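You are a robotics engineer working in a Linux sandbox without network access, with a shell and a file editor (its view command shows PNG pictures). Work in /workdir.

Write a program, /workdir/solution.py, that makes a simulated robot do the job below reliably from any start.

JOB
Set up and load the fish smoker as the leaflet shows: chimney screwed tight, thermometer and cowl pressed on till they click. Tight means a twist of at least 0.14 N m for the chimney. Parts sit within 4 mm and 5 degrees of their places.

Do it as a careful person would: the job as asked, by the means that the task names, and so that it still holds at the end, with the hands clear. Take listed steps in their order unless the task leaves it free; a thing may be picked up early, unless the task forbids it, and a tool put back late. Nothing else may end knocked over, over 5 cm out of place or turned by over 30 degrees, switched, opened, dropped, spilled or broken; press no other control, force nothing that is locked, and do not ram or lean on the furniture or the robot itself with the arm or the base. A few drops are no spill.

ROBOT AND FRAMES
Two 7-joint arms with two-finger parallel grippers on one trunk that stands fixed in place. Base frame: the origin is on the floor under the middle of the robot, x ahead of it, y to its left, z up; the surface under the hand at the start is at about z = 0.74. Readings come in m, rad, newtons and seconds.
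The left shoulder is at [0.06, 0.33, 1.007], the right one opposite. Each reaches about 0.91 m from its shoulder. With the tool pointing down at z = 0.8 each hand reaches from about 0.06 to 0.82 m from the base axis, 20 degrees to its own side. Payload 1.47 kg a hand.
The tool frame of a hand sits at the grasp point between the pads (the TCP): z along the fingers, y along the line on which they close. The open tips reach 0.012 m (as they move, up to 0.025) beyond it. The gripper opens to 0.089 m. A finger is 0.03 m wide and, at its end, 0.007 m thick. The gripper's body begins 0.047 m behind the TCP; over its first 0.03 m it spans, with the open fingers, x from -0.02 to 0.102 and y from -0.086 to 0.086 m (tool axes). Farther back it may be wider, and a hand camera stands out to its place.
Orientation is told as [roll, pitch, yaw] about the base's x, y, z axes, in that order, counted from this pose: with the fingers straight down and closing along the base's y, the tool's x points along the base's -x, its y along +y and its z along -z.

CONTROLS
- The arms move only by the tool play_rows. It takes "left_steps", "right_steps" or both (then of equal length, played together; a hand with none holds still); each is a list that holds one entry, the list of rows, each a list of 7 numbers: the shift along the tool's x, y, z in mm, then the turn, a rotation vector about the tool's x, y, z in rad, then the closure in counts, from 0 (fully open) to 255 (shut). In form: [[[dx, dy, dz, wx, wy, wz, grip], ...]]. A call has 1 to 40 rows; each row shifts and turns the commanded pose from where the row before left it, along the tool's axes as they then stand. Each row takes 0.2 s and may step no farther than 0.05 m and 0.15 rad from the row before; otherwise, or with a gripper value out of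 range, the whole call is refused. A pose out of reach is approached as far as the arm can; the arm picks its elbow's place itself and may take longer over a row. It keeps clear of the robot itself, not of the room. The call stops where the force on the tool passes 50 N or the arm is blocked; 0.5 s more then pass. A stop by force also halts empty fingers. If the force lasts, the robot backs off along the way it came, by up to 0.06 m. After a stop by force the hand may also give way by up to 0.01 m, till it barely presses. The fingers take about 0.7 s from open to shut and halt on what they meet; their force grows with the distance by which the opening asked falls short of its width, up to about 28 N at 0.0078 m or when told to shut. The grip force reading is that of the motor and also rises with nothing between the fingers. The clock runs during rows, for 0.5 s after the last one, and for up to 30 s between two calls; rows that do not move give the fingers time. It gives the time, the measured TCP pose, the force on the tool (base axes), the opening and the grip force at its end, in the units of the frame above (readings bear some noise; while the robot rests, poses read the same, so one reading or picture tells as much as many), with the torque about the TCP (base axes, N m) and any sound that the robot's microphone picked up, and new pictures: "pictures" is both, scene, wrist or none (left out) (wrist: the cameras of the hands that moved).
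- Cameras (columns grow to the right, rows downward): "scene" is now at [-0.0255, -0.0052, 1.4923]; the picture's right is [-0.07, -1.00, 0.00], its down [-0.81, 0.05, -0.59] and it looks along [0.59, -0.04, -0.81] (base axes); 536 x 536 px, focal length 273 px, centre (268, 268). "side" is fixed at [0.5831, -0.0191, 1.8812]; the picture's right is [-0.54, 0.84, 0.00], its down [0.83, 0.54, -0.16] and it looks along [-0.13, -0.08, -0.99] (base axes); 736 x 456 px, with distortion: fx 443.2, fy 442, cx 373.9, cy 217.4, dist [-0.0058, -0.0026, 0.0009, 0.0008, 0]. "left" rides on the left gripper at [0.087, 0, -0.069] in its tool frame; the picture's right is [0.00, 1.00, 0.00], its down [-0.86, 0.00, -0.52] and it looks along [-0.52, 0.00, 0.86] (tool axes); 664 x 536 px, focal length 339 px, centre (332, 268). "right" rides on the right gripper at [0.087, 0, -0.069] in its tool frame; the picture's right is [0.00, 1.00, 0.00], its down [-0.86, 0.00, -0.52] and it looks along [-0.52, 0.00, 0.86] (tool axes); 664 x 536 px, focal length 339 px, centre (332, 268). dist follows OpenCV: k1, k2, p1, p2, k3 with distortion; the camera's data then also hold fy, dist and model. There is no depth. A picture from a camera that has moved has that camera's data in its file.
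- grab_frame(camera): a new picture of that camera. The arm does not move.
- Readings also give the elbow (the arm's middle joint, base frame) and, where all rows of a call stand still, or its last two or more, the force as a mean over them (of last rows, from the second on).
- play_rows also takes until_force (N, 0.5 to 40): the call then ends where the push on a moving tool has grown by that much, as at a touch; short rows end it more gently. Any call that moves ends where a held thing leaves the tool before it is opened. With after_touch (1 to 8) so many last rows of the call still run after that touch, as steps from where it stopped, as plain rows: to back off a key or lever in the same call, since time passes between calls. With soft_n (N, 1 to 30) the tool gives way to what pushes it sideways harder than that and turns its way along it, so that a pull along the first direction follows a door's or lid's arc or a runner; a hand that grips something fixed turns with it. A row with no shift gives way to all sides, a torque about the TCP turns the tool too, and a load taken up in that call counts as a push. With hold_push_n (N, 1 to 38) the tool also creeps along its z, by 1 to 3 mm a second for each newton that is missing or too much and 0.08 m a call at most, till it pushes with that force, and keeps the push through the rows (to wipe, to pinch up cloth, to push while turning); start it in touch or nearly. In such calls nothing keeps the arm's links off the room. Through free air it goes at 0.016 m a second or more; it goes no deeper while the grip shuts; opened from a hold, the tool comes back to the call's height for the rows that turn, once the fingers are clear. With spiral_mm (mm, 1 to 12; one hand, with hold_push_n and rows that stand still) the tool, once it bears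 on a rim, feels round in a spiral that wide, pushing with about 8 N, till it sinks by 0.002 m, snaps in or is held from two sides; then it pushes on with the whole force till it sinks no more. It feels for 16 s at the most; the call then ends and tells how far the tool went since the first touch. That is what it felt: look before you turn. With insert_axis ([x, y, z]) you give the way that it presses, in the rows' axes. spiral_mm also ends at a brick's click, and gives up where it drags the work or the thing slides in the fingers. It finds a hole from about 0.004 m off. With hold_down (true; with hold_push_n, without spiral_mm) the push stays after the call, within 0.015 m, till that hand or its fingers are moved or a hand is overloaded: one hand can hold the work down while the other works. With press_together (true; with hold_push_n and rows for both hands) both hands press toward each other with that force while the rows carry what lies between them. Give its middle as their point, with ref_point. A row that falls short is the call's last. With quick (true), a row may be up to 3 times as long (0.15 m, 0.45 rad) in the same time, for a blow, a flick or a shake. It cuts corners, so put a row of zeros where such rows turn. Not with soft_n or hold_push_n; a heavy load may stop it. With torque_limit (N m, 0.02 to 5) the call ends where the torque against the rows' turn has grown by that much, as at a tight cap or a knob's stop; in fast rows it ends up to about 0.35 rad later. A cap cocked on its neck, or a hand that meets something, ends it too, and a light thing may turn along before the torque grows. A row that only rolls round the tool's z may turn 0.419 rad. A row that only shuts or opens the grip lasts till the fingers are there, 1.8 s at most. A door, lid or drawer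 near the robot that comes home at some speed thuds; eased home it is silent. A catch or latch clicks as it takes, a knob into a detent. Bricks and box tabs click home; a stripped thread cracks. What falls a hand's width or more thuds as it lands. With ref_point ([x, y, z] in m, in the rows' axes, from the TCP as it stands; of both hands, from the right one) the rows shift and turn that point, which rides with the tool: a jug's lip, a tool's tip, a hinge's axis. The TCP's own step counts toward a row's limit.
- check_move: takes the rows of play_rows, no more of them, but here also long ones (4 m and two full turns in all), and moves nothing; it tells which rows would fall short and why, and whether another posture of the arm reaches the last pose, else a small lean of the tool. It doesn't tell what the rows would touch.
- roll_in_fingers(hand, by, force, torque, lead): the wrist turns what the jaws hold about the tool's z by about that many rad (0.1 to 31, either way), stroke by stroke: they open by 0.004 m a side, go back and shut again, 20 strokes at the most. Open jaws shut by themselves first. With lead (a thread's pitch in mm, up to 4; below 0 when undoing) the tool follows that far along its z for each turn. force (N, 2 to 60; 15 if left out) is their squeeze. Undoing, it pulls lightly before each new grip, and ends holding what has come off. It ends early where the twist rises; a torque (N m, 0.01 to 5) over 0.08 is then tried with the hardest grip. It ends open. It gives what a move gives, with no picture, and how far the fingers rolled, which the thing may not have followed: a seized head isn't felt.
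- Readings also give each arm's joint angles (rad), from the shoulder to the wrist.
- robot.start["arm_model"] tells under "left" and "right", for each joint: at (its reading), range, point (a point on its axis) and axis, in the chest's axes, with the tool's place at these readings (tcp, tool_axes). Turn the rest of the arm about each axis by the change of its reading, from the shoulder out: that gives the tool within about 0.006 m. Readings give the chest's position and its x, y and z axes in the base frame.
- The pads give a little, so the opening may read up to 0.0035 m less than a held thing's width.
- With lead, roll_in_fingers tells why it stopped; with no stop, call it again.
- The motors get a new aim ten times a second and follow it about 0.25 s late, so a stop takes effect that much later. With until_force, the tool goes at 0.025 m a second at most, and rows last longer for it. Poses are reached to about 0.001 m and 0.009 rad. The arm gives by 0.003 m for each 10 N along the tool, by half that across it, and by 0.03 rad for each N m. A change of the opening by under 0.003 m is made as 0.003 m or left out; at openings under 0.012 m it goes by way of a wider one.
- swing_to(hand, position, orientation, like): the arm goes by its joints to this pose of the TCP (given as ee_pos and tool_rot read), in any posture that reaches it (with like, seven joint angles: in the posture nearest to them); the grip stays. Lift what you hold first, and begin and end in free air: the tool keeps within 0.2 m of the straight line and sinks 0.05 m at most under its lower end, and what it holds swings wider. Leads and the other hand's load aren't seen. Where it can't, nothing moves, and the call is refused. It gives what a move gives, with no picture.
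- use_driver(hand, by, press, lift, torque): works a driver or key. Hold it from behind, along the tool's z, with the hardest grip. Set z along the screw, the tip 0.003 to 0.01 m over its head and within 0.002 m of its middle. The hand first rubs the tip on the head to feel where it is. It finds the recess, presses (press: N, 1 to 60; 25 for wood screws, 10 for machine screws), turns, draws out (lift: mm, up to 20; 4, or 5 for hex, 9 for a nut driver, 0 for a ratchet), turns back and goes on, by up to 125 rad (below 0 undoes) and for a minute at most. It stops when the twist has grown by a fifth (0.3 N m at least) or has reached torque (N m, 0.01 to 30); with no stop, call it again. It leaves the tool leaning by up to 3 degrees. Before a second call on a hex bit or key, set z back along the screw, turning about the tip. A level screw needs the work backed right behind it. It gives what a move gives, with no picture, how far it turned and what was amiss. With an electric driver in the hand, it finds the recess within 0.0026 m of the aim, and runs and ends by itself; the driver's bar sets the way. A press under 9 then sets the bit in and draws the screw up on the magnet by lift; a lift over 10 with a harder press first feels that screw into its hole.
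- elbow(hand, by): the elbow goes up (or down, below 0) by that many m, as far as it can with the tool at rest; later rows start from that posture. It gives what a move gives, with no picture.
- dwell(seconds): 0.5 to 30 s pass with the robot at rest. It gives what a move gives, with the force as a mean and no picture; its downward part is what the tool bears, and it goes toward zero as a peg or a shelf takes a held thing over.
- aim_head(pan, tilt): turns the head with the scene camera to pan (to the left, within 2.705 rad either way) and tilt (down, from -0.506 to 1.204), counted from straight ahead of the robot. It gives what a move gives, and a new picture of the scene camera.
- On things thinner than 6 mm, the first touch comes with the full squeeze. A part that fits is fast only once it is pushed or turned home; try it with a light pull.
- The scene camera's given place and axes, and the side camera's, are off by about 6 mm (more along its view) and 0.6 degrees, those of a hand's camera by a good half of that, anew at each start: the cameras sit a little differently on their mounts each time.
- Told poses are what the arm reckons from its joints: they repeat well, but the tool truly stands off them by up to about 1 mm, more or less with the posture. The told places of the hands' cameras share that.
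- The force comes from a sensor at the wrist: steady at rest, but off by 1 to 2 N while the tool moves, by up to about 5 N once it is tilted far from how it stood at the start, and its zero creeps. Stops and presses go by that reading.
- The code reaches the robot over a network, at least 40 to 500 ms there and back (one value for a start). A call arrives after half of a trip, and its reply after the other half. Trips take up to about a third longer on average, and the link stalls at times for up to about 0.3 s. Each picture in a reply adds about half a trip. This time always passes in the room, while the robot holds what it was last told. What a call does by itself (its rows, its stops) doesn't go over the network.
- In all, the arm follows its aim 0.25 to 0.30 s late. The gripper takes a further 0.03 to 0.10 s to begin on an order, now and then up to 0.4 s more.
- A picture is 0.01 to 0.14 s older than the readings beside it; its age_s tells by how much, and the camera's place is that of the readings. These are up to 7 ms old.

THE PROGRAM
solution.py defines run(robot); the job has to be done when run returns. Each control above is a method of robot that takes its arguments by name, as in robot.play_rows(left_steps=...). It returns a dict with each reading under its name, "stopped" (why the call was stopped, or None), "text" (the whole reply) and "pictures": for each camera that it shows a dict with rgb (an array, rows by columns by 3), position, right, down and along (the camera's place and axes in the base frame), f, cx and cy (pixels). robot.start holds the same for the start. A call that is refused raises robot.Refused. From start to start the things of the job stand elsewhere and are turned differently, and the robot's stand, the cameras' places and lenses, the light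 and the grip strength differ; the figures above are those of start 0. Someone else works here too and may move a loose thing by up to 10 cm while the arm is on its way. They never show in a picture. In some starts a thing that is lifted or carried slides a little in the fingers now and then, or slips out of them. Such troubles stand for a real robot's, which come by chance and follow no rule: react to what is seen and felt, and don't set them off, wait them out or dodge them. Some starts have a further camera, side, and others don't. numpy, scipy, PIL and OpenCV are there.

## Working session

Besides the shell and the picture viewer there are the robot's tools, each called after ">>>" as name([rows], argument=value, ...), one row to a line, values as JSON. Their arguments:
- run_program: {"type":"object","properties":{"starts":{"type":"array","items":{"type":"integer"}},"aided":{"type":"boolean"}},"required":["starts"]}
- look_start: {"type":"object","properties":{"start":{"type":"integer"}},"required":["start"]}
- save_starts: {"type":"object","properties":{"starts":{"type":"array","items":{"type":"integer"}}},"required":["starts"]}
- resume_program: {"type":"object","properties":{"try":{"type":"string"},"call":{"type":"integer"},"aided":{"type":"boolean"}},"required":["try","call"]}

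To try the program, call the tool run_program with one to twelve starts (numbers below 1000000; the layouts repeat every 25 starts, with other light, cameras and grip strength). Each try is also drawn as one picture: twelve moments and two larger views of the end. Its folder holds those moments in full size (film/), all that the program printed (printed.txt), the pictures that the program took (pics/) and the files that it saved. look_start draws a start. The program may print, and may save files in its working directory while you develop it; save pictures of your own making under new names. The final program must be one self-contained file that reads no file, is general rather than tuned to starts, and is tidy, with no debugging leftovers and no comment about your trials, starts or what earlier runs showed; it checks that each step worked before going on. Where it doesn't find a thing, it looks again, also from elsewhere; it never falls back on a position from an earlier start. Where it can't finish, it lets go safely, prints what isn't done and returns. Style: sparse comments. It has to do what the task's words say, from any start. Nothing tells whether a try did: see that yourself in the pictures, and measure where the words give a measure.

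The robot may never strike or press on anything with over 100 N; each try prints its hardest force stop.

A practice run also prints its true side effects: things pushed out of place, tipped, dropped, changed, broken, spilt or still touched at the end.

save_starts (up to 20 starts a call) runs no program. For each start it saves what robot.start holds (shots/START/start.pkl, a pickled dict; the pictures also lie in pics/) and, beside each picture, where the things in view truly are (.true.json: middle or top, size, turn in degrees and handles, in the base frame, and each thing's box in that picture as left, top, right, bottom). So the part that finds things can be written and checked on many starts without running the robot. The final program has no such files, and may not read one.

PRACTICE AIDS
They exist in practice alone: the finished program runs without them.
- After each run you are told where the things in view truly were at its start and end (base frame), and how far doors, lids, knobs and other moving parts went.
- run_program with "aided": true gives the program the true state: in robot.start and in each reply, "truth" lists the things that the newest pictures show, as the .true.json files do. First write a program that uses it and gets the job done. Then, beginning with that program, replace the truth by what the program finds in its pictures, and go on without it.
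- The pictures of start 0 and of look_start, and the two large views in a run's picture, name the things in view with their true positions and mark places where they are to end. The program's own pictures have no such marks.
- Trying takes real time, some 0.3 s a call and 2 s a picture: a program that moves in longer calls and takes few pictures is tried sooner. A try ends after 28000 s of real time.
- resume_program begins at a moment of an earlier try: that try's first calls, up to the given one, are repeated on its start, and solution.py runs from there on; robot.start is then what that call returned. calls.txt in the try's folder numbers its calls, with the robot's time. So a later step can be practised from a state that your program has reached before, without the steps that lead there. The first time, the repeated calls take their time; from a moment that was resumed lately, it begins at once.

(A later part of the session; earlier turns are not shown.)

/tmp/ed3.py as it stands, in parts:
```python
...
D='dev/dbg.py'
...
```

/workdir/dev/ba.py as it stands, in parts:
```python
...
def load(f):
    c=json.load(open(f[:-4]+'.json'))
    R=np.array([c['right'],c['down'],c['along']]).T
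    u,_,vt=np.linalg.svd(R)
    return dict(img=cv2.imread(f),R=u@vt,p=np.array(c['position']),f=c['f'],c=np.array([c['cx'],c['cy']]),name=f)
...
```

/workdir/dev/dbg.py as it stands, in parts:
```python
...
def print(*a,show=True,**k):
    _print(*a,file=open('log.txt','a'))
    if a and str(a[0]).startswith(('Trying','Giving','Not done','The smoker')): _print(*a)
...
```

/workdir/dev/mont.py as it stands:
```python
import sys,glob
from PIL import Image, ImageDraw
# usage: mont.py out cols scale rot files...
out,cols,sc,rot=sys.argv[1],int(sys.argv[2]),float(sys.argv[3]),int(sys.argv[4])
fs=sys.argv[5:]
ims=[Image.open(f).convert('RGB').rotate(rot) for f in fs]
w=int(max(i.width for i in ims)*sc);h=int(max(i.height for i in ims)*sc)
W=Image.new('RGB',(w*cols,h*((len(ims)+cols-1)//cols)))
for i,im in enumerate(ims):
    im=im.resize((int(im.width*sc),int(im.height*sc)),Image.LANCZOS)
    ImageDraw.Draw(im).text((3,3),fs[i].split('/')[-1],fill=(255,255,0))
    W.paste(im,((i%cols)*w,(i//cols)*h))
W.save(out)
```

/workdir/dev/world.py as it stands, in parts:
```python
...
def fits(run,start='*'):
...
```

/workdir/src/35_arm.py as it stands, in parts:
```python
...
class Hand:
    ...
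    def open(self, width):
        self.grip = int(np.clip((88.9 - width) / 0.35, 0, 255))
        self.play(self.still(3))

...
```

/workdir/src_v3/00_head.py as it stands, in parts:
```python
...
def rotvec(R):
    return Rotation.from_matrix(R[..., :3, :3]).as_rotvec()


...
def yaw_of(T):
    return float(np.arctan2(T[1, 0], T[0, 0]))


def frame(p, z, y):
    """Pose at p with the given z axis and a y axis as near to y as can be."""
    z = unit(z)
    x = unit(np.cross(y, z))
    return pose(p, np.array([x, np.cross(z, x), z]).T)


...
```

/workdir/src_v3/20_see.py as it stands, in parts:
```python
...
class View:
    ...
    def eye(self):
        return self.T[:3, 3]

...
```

```bash
cd /workdir && grep -v "locate \(rod\|board\|lid\|box\)" runs/036_start101/log.txt | sed -n '/misfit plate/,/misfit sprat/p' | cut -c1-170; grep -B5 -A8 "no clear way" runs/036_start101/log.txt | cut -c1-170 | tail -40
```

```text
455/220 misfit plate [1.9 0.4 1. ]
468/226 33 fit chamber [-0.5  5.2  2.9  0.8  0.6 -0.2] 0.47
473/230 34 glance chamber [ 0.4 -0.1 -0.1 -0.1  0.1  0. ] 0.46
479/233 grip chamber right 2.9 25.2 short 0.3 lean 1 [ 0.8 -0.7  0.2] [-0.   0.5 -0.3  1.7  0.2  1.   1.1]
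485/236 35 held chamber [-0.9  1.6 -2.4  0.8  0.1 -0.4] 0.52
485/236 36 fit box [ 3.4 -1.3 -2.7 -0.1  0.5 -0.5] 0.66
489/239 37 held chamber [-0.7  0.8  0.4  0.4  0.2 -0.1] 0.45
489/239 38 fit box [-0.1  0.  -2.8 -0.   0.5 -0. ] 0.53
492/241 down chamber [ 1.4 -0.1 10.4] [0.3, -0.24, 0.04] [ 2.4  0.3 -3.2] stopped in row 7 (right hand): the force
494/243 39 held chamber [-0.8 -0.1  0.2 -0.1  0.3  0.1] 0.42
494/243 40 fit box [-3.4 -5.8 -0.2 -0.2 -0.2  0.3] 0.44
498/245 down chamber [0.  1.  4.6] [0.88, 0.23, -0.11] [-0.2  0.  -2.5] stopped in row 12 (right hand): the forc
503/250 41 fit chamber [ 1.1 -3.1  3.7 -4.6 -0.8  0.4] 0.49
503/250 misfit chamber [ 6.3 11.4  4.7]
Trying again: the smoke chamber sits 6.3 mm aside, 11.4 mm high and 4.7 degrees off.
542/276 locate plate (array([ 648.2, -205.8,  775.7]), -171) 0.32
542/276 locate chamber (array([ 648.9, -190.7,  787.5]), -170) 0.42
557/281 42 fit chamber [-0.  -0.2 -0.1  0.   0.3  0. ] 0.4
562/285 43 glance chamber [-0.2  0.   0.7 -0.1 -0.1 -0. ] 0.42
568/288 grip chamber right 2.9 25.8 short -1.6 lean 5 [0.6 0.4 0.9] [ 0.1  0.5  0.2  1.4 -0.   1.2  0.2]
570/290 44 held chamber [ 0.2 -2.5 -1.9 -1.3 -0.2 -0.2] 0.43
570/290 45 fit box [-1.1  4.8  0.7  1.2 -2.4 -0.8] 0.49
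573/293 46 held chamber [-0.6 -0.2 -0.7 -0.1  0.2 -0. ] 0.43
573/293 47 fit box [ 2.6  1.9 -2.1 -0.4 -0.6  1.3] 0.51
578/295 down chamber [ 0.2  0.5 -0.2] [-0.01, -0.05, 0.21] [ 0.4  0.  -4. ] stopped in row 16 (right hand): the forc
583/300 48 fit chamber [-1.   0.2 -1.2 -0.3 -0.1 -0.1] 0.36
583/300 misfit chamber [ 1.7 -0.5  0.4]
600/306 49 fit sprat [-1.6  2.9 -2.9 -0.9  0.7  0.4] 0.69
604/310 50 glance sprat [ 0.1 -0.   0.7  0.8 -0.5 -0. ] 0.62
610/313 grip sprat right 5.9 27.4 short 0.7 lean 24 [ 0.5 -0.8  0. ] [ 0.6  0.8  0.1  1.2 -0.4  0.8  1. ]
616/316 51 held sprat [-0.2 -0.4  0.5  0.   0.5 -0.1] 0.49
616/316 52 fit chamber [-0.7  3.5 -1.7  0.6 -0.3  0.2] 0.44
625/319 53 held sprat [ 0.  -0.1  0.5 -0.1 -0.   0. ] 0.55
625/319 54 fit chamber [-2.1 -3.  -0.8 -0.6  0.8 -0. ] 0.31
631/321 down sprat [ 0.6  0.8 -2.2] [-0.18, -0.21, 0.1] [0.7 0.  0.7] stopped in row 17 (right hand): the forc
636/326 55 fit chamber [ 1.6  2.6 -1.6  0.8 -0.3 -0. ] 0.44
636/326 56 fit sprat [ 0.6  1.   0.2 -0.  -1.1 -0.1] 0.55
636/326 misfit sprat [0.5 0.4 1.1]
625/319 54 fit chamber [-2.1 -3.  -0.8 -0.6  0.8 -0. ] 0.31
631/321 down sprat [ 0.6  0.8 -2.2] [-0.18, -0.21, 0.1] [0.7 0.  0.7] stopped in row 17 (right hand): the forc
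636/326 55 fit chamber [ 1.6  2.6 -1.6  0.8 -0.3 -0. ] 0.44
636/326 56 fit sprat [ 0.6  1.   0.2 -0.  -1.1 -0.1] 0.55
636/326 misfit sprat [0.5 0.4 1.1]
Trying again: the right hand has no clear way.
677/354 locate chamber (array([ 651.1, -203.9,  781.3]), -170) 0.41
677/354 locate rod (array([679.6, 104.1, 735.8]), -94) 0.58
677/354 locate board (array([ 467.6, -195.5,  740. ]), -88) 0.71
677/354 locate lid (array([ 508.8, -489.1,  741.4]), -87) 0.51
717/369 57 study sprat (array([691. , 205.4, 837.6]), [0.01, 0.0, 1.0]) 0.53
745/381 58 fit sprat [ 1.5  0.8 -1.6  0.2 -1.3  0.4] 0.48
749/385 59 glance sprat [ 0.3 -0.8 -1.5  0.4  0.5  0. ] 0.61
755/388 grip sprat right 5.9 27.6 short 0.4 lean 54 [ 0.6 -0.3  0. ] [ 0.8  1.1  0.2  0.9 -1.3  0.9  1.7]
--
799/416 73 fit chamber [-0.3 -0.1 -1.5  0.7 -0.5  0.1] 0.51
803/418 down sprat [0.8 0.7 3. ] [-0.22, -0.41, 0.08] [ 2.1  0.2 -0.3] stopped in row 12 (right hand): the forc
808/423 74 fit chamber [ 0.1 -0.2 -2.   0.8 -0.3 -0.2] 0.47
808/423 75 fit sprat [-0.3 -0.5  0.7  0.8  0.3 -0. ] 0.57
808/423 misfit sprat [1.  1.7 0.8]
Trying again: the right hand has no clear way.
849/450 locate chamber (array([ 650.1, -203.4,  782. ]), -170) 0.43
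849/450 locate rod (array([680.2, 104.4, 735.9]), -94) 0.54
849/450 locate board (array([ 468. , -195.1,  740.1]), -88) 0.72
849/450 locate lid (array([ 508.9, -488.7,  741.1]), -87) 0.54
886/465 76 study sprat (array([688. , 164.7, 837.7]), [0.01, -0.0, 1.0]) 0.51
914/477 77 fit sprat [ 1.8  0.6 -3.   0.1 -1.   0.5] 0.55
918/481 78 glance sprat [-0.5  0.2  0.9  0.5  0.6  0. ] 0.58
924/484 grip sprat right 5.9 27.5 short 0.8 lean 45 [ 0.1 -1.5 -0.1] [ 0.7  1.   0.1  1.1 -1.   0.8  1.5]
```

```bash
cd /workdir && sed -n '/misfit chamber/,/misfit salmon/p' runs/036_start112/log.txt | cut -c1-150 | tail -34; python dev/tx.py 036 112 209 209;python dev/tx.py 036 112 237 237; python dev/tx.py 036 112 264 264; python dev/tx.py 036 112 290 290;  python dev/mont.py /tmp/a.png 2 1.1 0 runs/036_start112/f06[0-9]_fit_sprat* runs/036_start112/f07*_fit_sprat* | head -3
```

```text
513/243 misfit sprat [0.4 0.8 0.4]
523/249 51 fit sprat [-0.5 -0.  -2.3  0.2  0.6 -0.1] 0.6
528/253 52 glance sprat [ 0.2  0.1  0.5  0.4 -0.2 -0. ] 0.64
534/256 grip sprat left 6.1 27.4 short 0.8 lean 15 [0.2 0.5 0.7] [ 0.5  0.2 -0.2  2.1 -0.   0.5  0.3]
540/259 53 held sprat [ 0.3  0.8  2.9  2.6 -0.2  0.1] 0.49
540/259 54 fit chamber [-0.4 -0.4 -1.6 -0.1  0.1  0.1] 0.49
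548/262 55 held sprat [-0.  -0.3 -0.6 -1.1  0.1 -0.1] 0.58
548/262 56 fit chamber [ 0.1  0.3 -1.5 -0.1  0.  -0. ] 0.47
553/264 down sprat [ 0.7 -0.3  2.7] [-0.37, -0.2, -0.08] [-0.5  0.3  0.6] stopped in row 14 (left hand): the force
558/269 57 fit chamber [ 0.1 -0.6 -1.6 -0.3 -0.  -0. ] 0.49
558/269 58 fit sprat [ 0.2 -0.7  0.5  0.8  3.   0.1] 0.55
558/269 misfit sprat [0.6 1.8 3.1]
568/275 59 fit sprat [-0.5 -0.7 -1.8  0.2  0.3 -0. ] 0.51
573/279 60 glance sprat [ 0.1  0.2  0.2  0.  -0.3  0. ] 0.56
579/282 grip sprat left 6.1 27.5 short -0.5 lean 0 [-0.2 -0.1  0.2] [ 0.5  0.4 -0.4  1.9  0.2  0.9  0. ]
586/285 61 held sprat [ 0.2  2.   2.6  1.3 -0.1 -0. ] 0.5
586/285 62 fit chamber [-0.2 -0.4 -1.4 -0.1 -0.1  0. ] 0.52
593/288 63 held sprat [-0.  -0.1 -0.1  0.1  0.1 -0. ] 0.41
593/288 64 fit chamber [-0.2  0.5 -1.6  0.   0.   0.1] 0.47
598/290 down sprat [ 0.5 -0.2  3.3] [-0.34, -0.14, -0.11] [ 0.   0.5 -0.4] stopped in row 13 (left hand): the force
603/295 65 fit chamber [ 0.1 -0.2 -1.9 -0.1 -0.  -0.1] 0.43
603/295 66 fit sprat [-0.1 -1.1  0.6  0.7  3.2  0.2] 0.46
603/295 misfit sprat [0.9 1.9 3.3]
622/304 67 fit salmon [ 0.  -1.1 -1.6  0.   0.8 -0. ] 0.6
627/308 68 glance salmon [-0.   0.9 -0.2  1.4  0.  -0. ] 0.53
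633/311 grip salmon right 6.1 27.7 short 0.1 lean 1 [-0.2 -0.3  0. ] [ 0.3  0.9  0.6  1.2 -0.5  1.2  0.8]
640/315 69 held salmon [ 0.1 -0.1 -0.2  0.8 -0.1  0.1] 0.53
640/315 70 fit chamber [-0.5  3.1 -1.1  0.2  0.2  0. ] 0.63
648/318 71 held salmon [ 0.2 -0.   0.   0.1 -0.5 -0.1] 0.52
648/318 72 fit chamber [ 0.5  0.  -1.5  0.3 -0.1  0.2] 0.5
653/320 down salmon [-0.   0.6 -0.2] [-0.53, -0.1, 0.03] [-0.4 -0.1  0.3] stopped in row 16 (right hand): the forc
659/325 73 fit chamber [ 0.1 -0.6 -0.8  0.2  0.1 -0.1] 0.56
659/325 74 fit salmon [-0.6  0.5 -0.9  0.6 -0.4  0.1] 0.58
659/325 misfit salmon [ 0.7 -0.2  0.7]
209 play_ r [0.6374,-0.099,0.9208] [0.012,0.249,-1.628] [0.0,0.2,0.9] 0.0061 T
237 play_ l [0.5741,-0.0865,0.9203] [-0.008,0.256,1.504] [-1.0,0.8,0.9] 0.0061 T
264 play_ l [0.543,-0.0838,0.9223] [-0.007,0.24,1.504] [-0.5,0.3,0.6] 0.0061 T
290 play_ l [0.479,-0.0823,0.9219] [-0.004,-0.019,1.508] [0.0,0.5,-0.4] 0.0061 TTraceback (most recent call last):
  File "/workdir/dev/mont.py", line 6, in <module>
    ims=[Image.open(f).convert('RGB').rotate(rot) for f in fs]
         ~~~~~~~~~~^^^
    fp = builtins.open(filename, "rb")
FileNotFoundError: [Errno 2] No such file or directory: 'runs/036_start112/f07*_fit_sprat*'
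```

View /tmp/a.png

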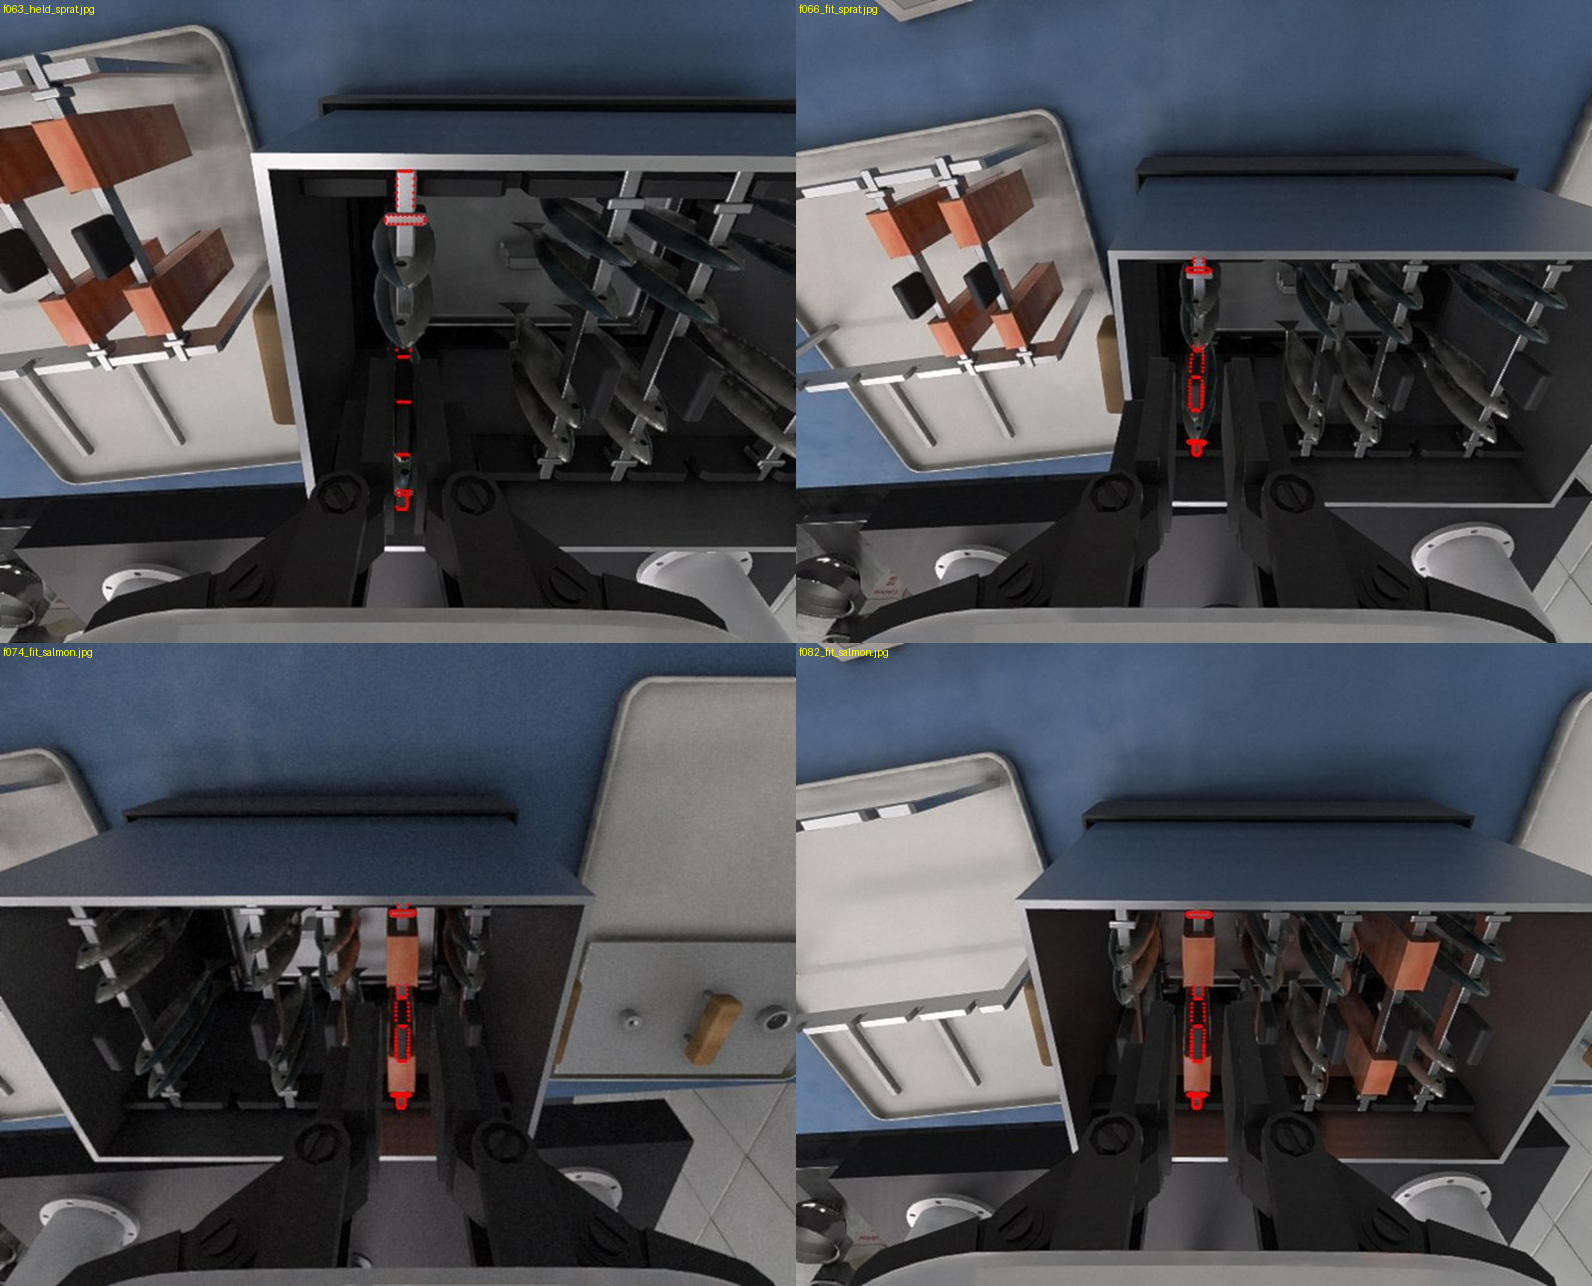

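```bash
cd /workdir && python - <<'E'
import os,glob,json
print([os.path.basename(f)[:-5] for f in sorted(glob.glob('/workdir/runs/036_start143/pics/*_*t.json')) if json.load(open(f))['position'][2]>1.0][12:60])
E
python dev/mont.py /tmp/b.png 3 0.8 0 runs/036_start101/f036* runs/036_start101/f038* runs/036_start101/f040* runs/036_start101/f041* runs/036_start101/f052* runs/036_start101/f054*; python dev/tx.py 036 143 306 313 j | cut -c1-250; grep -n "study" runs/036_start143/log.txt | tail -22 | cut -c1-130
```

```text
['219_right', '223_right', '229_right', '231_right', '238_left', '240_left', '244_left', '251_left', '254_left', '258_left', '262_left', '267_left', '272_left', '274_left', '283_right', '285_right', '289_right', '295_right', '298_right', '304_right', '306_right', '310_right', '312_right', '316_right', '323_right', '326_right', '331_right', '333_right', '340_left', '342_left', '346_left', '360_left', '364_left', '367_left', '373_right', '377_right', '380_right', '384_right', '387_right', '392_right', '412_right', '416_right', '422_right', '426_right', '429_right', '432_right', '434_right', '439_right']
308 play_ l [0.71,0.2189,0.8686] [-0.018,0.618,-3.126] [-0.5,0.1,0.2] 0.0168 [-0.009,0.487,0.154,1.909,-0.871,0.208,0.937] [0.2431, 0.324, 1.2418] 
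309 play_ l [0.7101,0.2194,0.8684] [-0.018,0.618,-3.124] [-0.8,0.2,0.3] 0.006 [-0.009,0.487,0.152,1.909,-0.873,0.206,0.937] [0.2431, 0.324, 1.2418] 
310 play_ l [0.6967,0.0577,1.0277] [-0.014,0.614,3.121] [-0.9,0.2,0.2] 0.0 [0.138,0.398,0.389,1.588,-0.651,0.71,0.843] [0.2141, 0.2879, 1.258]  stopped in row 11 (left hand): the held thing left the tool; the commanded pose is now the
312 play_ l [0.6967,0.058,1.0277] [-0.012,0.614,3.121] [-0.6,0.2,0.1] 0.0139 [0.138,0.398,0.389,1.59,-0.649,0.71,0.841] [0.2139, 0.2889, 1.258] 
313 play_ l [0.6722,0.0572,1.0616] [-0.012,0.614,3.121] [-0.6,0.4,0.4] 0.0139 [0.127,0.3,0.414,1.63,-0.593,0.759,0.815] [0.189, 0.2919, 1.273] 
114:854/378 74 study sprat (array([628.6, -63.9, 804.5]), [-0.12, -0.99, -0.09]) 0.21
115:878/388 75 study sprat (array([ 778.9, -119.9,  851.5]), [0.09, 0.56, 0.82]) 0.22
116:907/399 76 study sprat (array([ 673.8, -279. ,  857.1]), [0.04, 0.97, 0.24]) 0.32
117:944/412 77 study sprat (array([ 617.1, -316. ,  785.2]), [-0.08, 0.98, -0.17]) 0.18
118:975/424 78 study sprat (array([ 675.7, -161.6,  901.2]), [-0.04, 0.38, 0.92]) 0.28
119:1013/438 79 study sprat (array([ 671.9, -215.2,  899.2]), [0.96, -0.08, -0.25]) 0.26
120:1081/473 80 study sprat (array([ 803. , -382.7,  831.1]), [0.76, -0.04, 0.65]) 0.06
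121:1101/481 81 study sprat (array([ 792.2, -320. ,  840.7]), [0.22, -0.6, 0.77]) -0.05
122:1123/490 82 study sprat (array([ 773.3, -276.9,  860. ]), [0.03, -0.88, 0.47]) 0.28
123:1154/502 83 study sprat (array([ 618.3, -173.4,  905.4]), [0.99, -0.05, 0.14]) 0.39
124:1188/515 84 study sprat (array([ 625.2, -257.8,  873.9]), [0.96, -0.07, 0.27]) 0.32
125:1219/527 85 study sprat (array([711.5, -70.6, 880.2]), [-0.05, -1.0, 0.0]) 0.36
126:1253/540 86 study sprat (array([ 674.1, -161.5,  901.9]), [0.23, 0.38, 0.89]) 0.28
127:1290/554 87 study sprat (array([ 671. , -217.5,  900.9]), [0.97, -0.07, -0.23]) 0.3
128:1366/592 88 study sprat (array([757. ,  10.6, 823.6]), [-0.04, 0.56, 0.82]) 0.07
129:1402/606 89 study sprat (array([ 450.4, -366. ,  874.5]), [-0.27, 0.06, 0.96]) -0.78
130:1433/618 90 study sprat (array([619.5, -77.5, 826.6]), [0.45, 0.87, -0.19]) 0.22
131:1473/633 91 study sprat (array([728.6, 186.4, 750.1]), [0.16, 0.97, -0.18]) 0.57
137:1566/675 92 study sprat (array([728.8, 186.3, 749.9]), [0.16, 0.97, -0.18]) 0.59
143:1659/717 93 study sprat (array([728.7, 186.1, 749.1]), [0.16, 0.98, -0.08]) 0.59
149:1753/759 94 study sprat (array([728.5, 186.1, 749.2]), [0.16, 0.98, -0.09]) 0.58
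155:1848/801 95 study sprat (array([728.7, 186.1, 749. ]), [0.16, 0.98, -0.09]) 0.61
```

View /tmp/b.png

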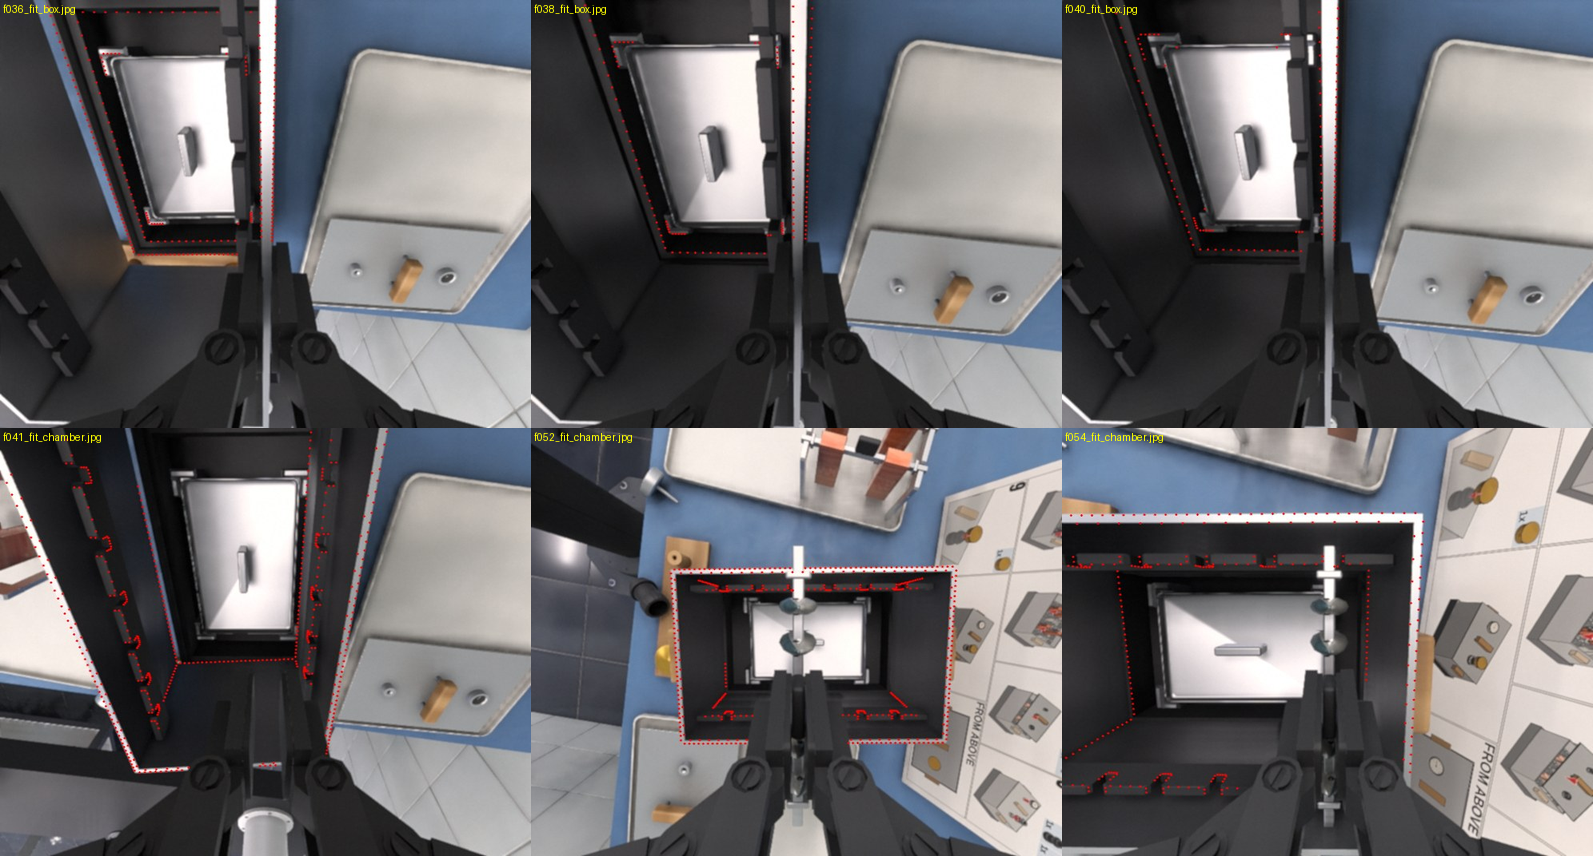

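```bash
cd /workdir && cat src/30_gripper.py; head -9 runs/036_start101/log.txt | cut -c1-120; cat > dev/r4.py <<'E'
from world import *
np.set_printoptions(precision=1,suppress=True,linewidth=200)
F=fits(36,101)
for n,f in F.items():
    if f['name'] in('fire box','smoke chamber') and f['kind']=='fit' and n<76:
        print(n,f['name'],f['T'][:3,3],round(np.degrees(yaw_of(f['T'])),1),round(f['score'],2),[v.eye.round() for v in f['views']])
for d in sorted(glob.glob('/workdir/runs/03[456]_start*')):
    ck=pickle.load(open(sorted(glob.glob(d+'/ck_*'))[0],'rb'));N=frame((87,0,-69),(-0.5166,0,0.8562),(-0.8562,0,-0.5166))
    print(d[-3:],*[np.r_[D[:3,3],np.degrees(rotvec(D))] for h in ck['hands'] for D in [inv(N)@h[0]]])
E
cd dev; python r4.py
```

```text
# ---------------------------------------------------------------- the gripper

MOUNT = frame((86.7, 0, -69.4), (-0.5166, 0, 0.8562), (-0.8562, 0, -0.5166))
FINGER_EDGES = np.vstack([
    line((11, 54.85, 8), (11, 54.87, -5), 1.4), line((11, 55.9, -9), (11, 55.97, -27), 1.5),
    line((15.54, 47, 10.93), (15.54, 51.5, 10.93), 0.7), line((11, 44.35, 11.64), (-9, 44.38, 11.64), 1.5),
    line((-14.36, 44.34, 6), (-14.36, 44.34, -23), 1.5), line((12.2, 65.24, -39.8), (12.2, 62.08, -36.6), 0.55)])
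FINGERS = Shape([FINGER_EDGES, FINGER_EDGES * [1, -1, 1, 1, -1, 1]], [block(1, 1, -200, -199)])


def find_mount(pictures):
    """Where the camera truly sits on the gripper, from the outline of the open fingers."""
    view = View({**pictures[0], "rgb": np.max([p["rgb"] for p in pictures], axis=0)}, MOUNT)
    T, _ = fit([view], FINGERS, np.eye(4), [6, 6, 15, 1, 1, 1], pivot=MOUNT)
    T, _ = fit([view], FINGERS, T, [1.5] * 6, pivot=MOUNT)
    return inv(T) @ MOUNT


def gripper_balls(opening):
    """Balls (x, y, z, radius) that fill the gripper and the wrist."""
    y, z = opening / 2, tip_reach(opening)
    elbow = np.array([np.interp(opening, (5, 36, 89), v) for v in ((47, 60, 78), (-40, -50, -68))])
    heel = np.array([y + 27, z - 60])
    finger = [(x, y + 4, z - 4, 4) for x in (-12.5, -6, 0, 6, 12.5)]
    finger += [(x, y + 5.5, z - back, 5.5) for x in (-11, 0, 11) for back in (12, 20, 28, 36)]
    finger += [(x, *at, 8) for x in (-8, 8) for at in ((y + 11, z - 48), heel, (heel + elbow) / 2, elbow)]
    body = [(0, side, -72, 24) for side in (-28, 0, 28)] + [(4, side, -100, 32) for side in (-24, 24)]
    body += [(0, 0, -back, r) for back, r in ((135, 46), (170, 42), (205, 45), (247, 56))]
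    body += [(-44, side, -back, 17) for side in (-8, 8) for back in (98, 116)] + [(93, 0, -86, 24), (62, 0, -110, 16)]
    return np.vstack([finger, np.array(finger) * [1, -1, 1, 1], body])


class Balls(Shape):
    def __init__(self, balls):
        self.balls = balls
        self.bounds = (balls[:, :3] - balls[:, 3:]).min(0), (balls[:, :3] + balls[:, 3:]).max(0)

    def hides(self, points, eye):
        way = (eye - points)[:, None]
        out = self.balls[:, :3] - points[:, None]
        t = np.clip((out * way).sum(2) / (way * way).sum(2), 0, 1)
        return (norm(out - t[..., None] * way, axis=2) < self.balls[:, 3] + 1).any(1)

    def distance(self, points):
        return (norm(points[..., None, :] - self.balls[:, :3], axis=-1) - self.balls[:, 3]).min(-1)


def free_pixels(picture, mount, opening):
    free = np.ones(picture["rgb"].shape[:2], np.uint8)
    balls = gripper_balls(opening)[:50]
    for (x, y, z), r in zip(apply(inv(mount), balls[:, :3]), balls[:, 3]):
        if z > 2 * r:
            middle = (int(picture["cx"] + picture["f"] * x / z), int(picture["cy"] + picture["f"] * y / z))
            cv2.circle(free, middle, int(picture["f"] * (r + 1.5) / z), 0, -1)
    free[-36:] = 0
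    return free


def clearance(poses, balls, things):
    """For each pose, how far the balls stay from the table and the things (shape, pose); big balls keep a margin."""
    poses = np.array(poses).reshape(-1, 4, 4)
    points = np.einsum("nij,bj->nbi", poses[:, :3, :3], balls[:, :3]) + poses[:, None, :3, 3]
    room = points[..., 2] - TABLE
    for shape, T in things:
        local = apply(inv(T), points)
        near = norm(np.maximum(np.maximum(shape.bounds[0] - local, local - shape.bounds[1]), 0), axis=2) < balls[:, 3] + 25
        room[near] = np.minimum(room[near], shape.distance(local[near]))
    return (room - balls[:, 3] - np.clip(balls[:, 3] - 6, 0, 4)).min(1)
45/28 locate box (array([ 649.8, -204.5,  739.4]), -170) 0.5
45/28 locate rod (array([679.6, 103.5, 736.6]), -94) 0.58
45/28 locate board (array([ 467.8, -195.3,  740.6]), -89) 0.72
45/28 locate pan (array([549.5,  34.3, 744. ]), -94) 0.69
45/28 locate pan (array([468.3,  40. , 744.4]), -94) 0.63
45/28 locate plate (array([519.9, 169.9, 750.8]), -94) 0.55
45/28 locate chamber (array([ 681.7, -479.9,  740.2]), -87) 0.43
45/28 locate lid (array([ 509.1, -488.5,  741.7]), -87) 0.53
96/40 1 study chimney (array([ 430.8, -184.7,  763.2]), [-0.77, 0.49, -0.41]) 0.47
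12 fire box [ 655.5 -203.8  738.7] -170.1 0.66 [array([ 630., -269.,  926.])]
14 fire box [ 655.4 -204.2  738.7] -169.9 0.51 [array([ 630., -269.,  926.]), array([ 635., -265.,  879.])]
15 fire box [ 655.4 -204.1  738.7] -170.2 0.63 [array([ 632., -254.,  904.]), array([ 640., -293.,  930.])]
20 fire box [ 654.1 -205.   739.1] -170.2 0.63 [array([ 768., -185.,  901.])]
22 fire box [ 654.4 -205.   739.1] -170.2 0.54 [array([ 768., -185.,  901.]), array([ 762., -186.,  862.])]
23 fire box [ 654.3 -205.2  738.8] -170.1 0.6 [array([ 763., -186.,  888.]), array([ 723., -194.,  901.])]
28 fire box [ 654.1 -205.3  738.5] -170.1 0.66 [array([ 738., -191.,  905.])]
30 fire box [ 654.2 -205.3  738.6] -170.1 0.59 [array([ 738., -191.,  905.]), array([ 736., -191.,  882.])]
31 fire box [ 653.8 -205.4  738.6] -170.2 0.5 [array([ 736., -190.,  911.]), array([ 775., -183.,  926.])]
33 smoke chamber [ 686.8 -479.1  743. ] -87.0 0.47 [array([ 577., -569., 1023.]), array([ 618., -566., 1007.])]
36 fire box [ 650.2 -204.7  737.3] -170.7 0.66 [array([ 751., -259., 1030.])]
38 fire box [ 650.3 -204.7  737.2] -170.8 0.53 [array([ 751., -259., 1030.]), array([ 741., -264., 1001.])]
40 fire box [ 652.7 -198.5  739.8] -170.5 0.44 [array([ 740., -263., 1003.])]
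41 smoke chamber [ 650.7 -192.5  788.7] -170.2 0.49 [array([ 748., -257., 1031.]), array([ 742., -218., 1047.])]
42 smoke chamber [ 650.7 -192.3  788.6] -170.2 0.4 [array([ 689., -135., 1075.]), array([ 728., -128., 1059.])]
45 fire box [ 654.6 -203.   740.7] -171.3 0.49 [array([ 723., -115., 1030.])]
47 fire box [ 652.3 -205.3  737.9] -170.1 0.51 [array([ 723., -115., 1030.]), array([ 735., -112.,  996.])]
48 smoke chamber [ 653.9 -204.8  783.8] -170.0 0.36 [array([ 723., -118., 1025.]), array([ 730., -157., 1041.])]
52 smoke chamber [ 655.3 -208.1  783.3] -169.8 0.44 [array([ 638., -167., 1138.])]
54 smoke chamber [ 656.8 -204.8  784.2] -169.9 0.31 [array([ 638., -167., 1138.]), array([ 726., -153., 1026.])]
55 smoke chamber [ 655.7 -207.6  783.4] -169.9 0.44 [array([ 730., -170., 1048.]), array([ 690., -177., 1063.])]
61 smoke chamber [ 655.  -208.5  783.4] -169.7 0.5 [array([ 638., -220., 1143.])]
63 smoke chamber [ 655.3 -207.   783.1] -169.9 0.43 [array([ 638., -220., 1143.]), array([ 643., -226., 1038.])]
65 smoke chamber [ 654.6 -207.4  783.6] -169.8 0.51 [array([ 644., -228., 1041.])]
67 smoke chamber [ 654.6 -207.1  783.7] -169.8 0.52 [array([ 645., -229., 1040.])]
69 smoke chamber [ 654.2 -206.6  783.6] -170.1 0.49 [array([ 644., -226., 1040.])]
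71 smoke chamber [ 653.9 -207.2  783.7] -170.0 0.51 [array([ 643., -222., 1048.])]
73 smoke chamber [ 654.1 -207.   783.5] -169.9 0.51 [array([ 647., -224., 1045.])]
74 smoke chamber [ 653.9 -206.8  783. ] -170.2 0.47 [array([ 648., -261., 1050.]), array([ 645., -238., 1098.])]
100 [ 1.5  2.  -1.4 -0.1 -0.6  0. ] [ 1.  -2.4  1.1  0.5  0.  -0.3]
103 [-2.   2.4 -0.8 -0.1 -0.5  0.4] [-1.   2.6  1.9 -0.5  0.  -0.1]
106 [ 0.3 -2.3  3.   0.4 -0.2 -0.2] [-1.1  2.3  5.8 -0.5 -0.2  0. ]
110 [ 1.2  0.7  4.6 -0.4  0.2  0.2] [-1.2  0.4  0.3 -0.1 -0.3  0. ]
111 [-2.2 -0.3 -3.8 -0.  -0.2  0.3] [-0.3 -0.1 -5.3 -0.   0.2  0. ]
114 [ 1.1  0.1 -0.4  0.1 -0.1 -0. ] [ 1.1  0.1 -1.5  0.   0.4 -0.2]
115 [ 1.7  1.2 -3.7  0.3  0.3 -0. ] [ 0.5  1.3  3.5  0.2 -0.1 -0.2]
116 [-0.3 -0.8 -2.2  0.2 -0.1  0. ] [-0.2 -0.9  6.8 -0.8 -0.2  0.1]
117 [ 2.2  1.3  3.1 -0.2  0.3  0.1] [-1.4  0.3 -4.1  0.5 -0.4  0.3]
118 [ 0.7 -2.   6.4 -0.1  0.   0.1] [ 0.4  0.9  3.  -0.  -0.   0.1]
119 [-0.4  0.9 -2.5 -0.1 -0.2 -0. ] [-1.5  0.3 -0.9  0.5 -0.3  0.3]
120 [ 1.4  3.5  2.  -0.2  0.6 -0.2] [-0.5  0.4 -3.5  0.5  0.1  0.1]
122 [ 1.4  1.9 -4.4  0.2  0.   0.2] [ 0.2 -3.6  8.4 -0.4 -0.3 -0.2]
123 [-1.4  2.6 -3.2  0.1 -0.2 -0.2] [-1.9  1.9 -0.4 -0.2 -0.2  0.2]
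101 [-0.4 -0.6 11.3 -0.7 -0.2 -0.7] [-0.1 -0.   8.  -1.3 -0.3  0.1]
108 [ 0.4 -0.8  3.1 -0.2 -0.1 -0.1] [ 1.8  1.2  4.7  0.1 -0.   0. ]
109 [-2.1  2.8 -2.5  0.2  0.   0.2] [ 1.6  3.3  1.9 -0.3  0.3 -0.3]
112 [-0.1  0.6  1.5 -0.   0.2  0.1] [ 0.8  0.4  3.8 -0.2 -0.1 -0.3]
143 [-0.3 -0.6 -1.5  0.6  0.3  0.3] [-2.9 -0.8  7.6 -0.3 -0.5  0.1]
148 [-0.3 -2.   8.2 -0.6  0.4 -0. ] [-0.   0.3  0.5  0.1 -0.2  0.1]
149 [ 1.2 -0.2  1.5  0.1 -0.  -0.6] [ 2.   0.   0.6  0.1  0.  -0.3]
```

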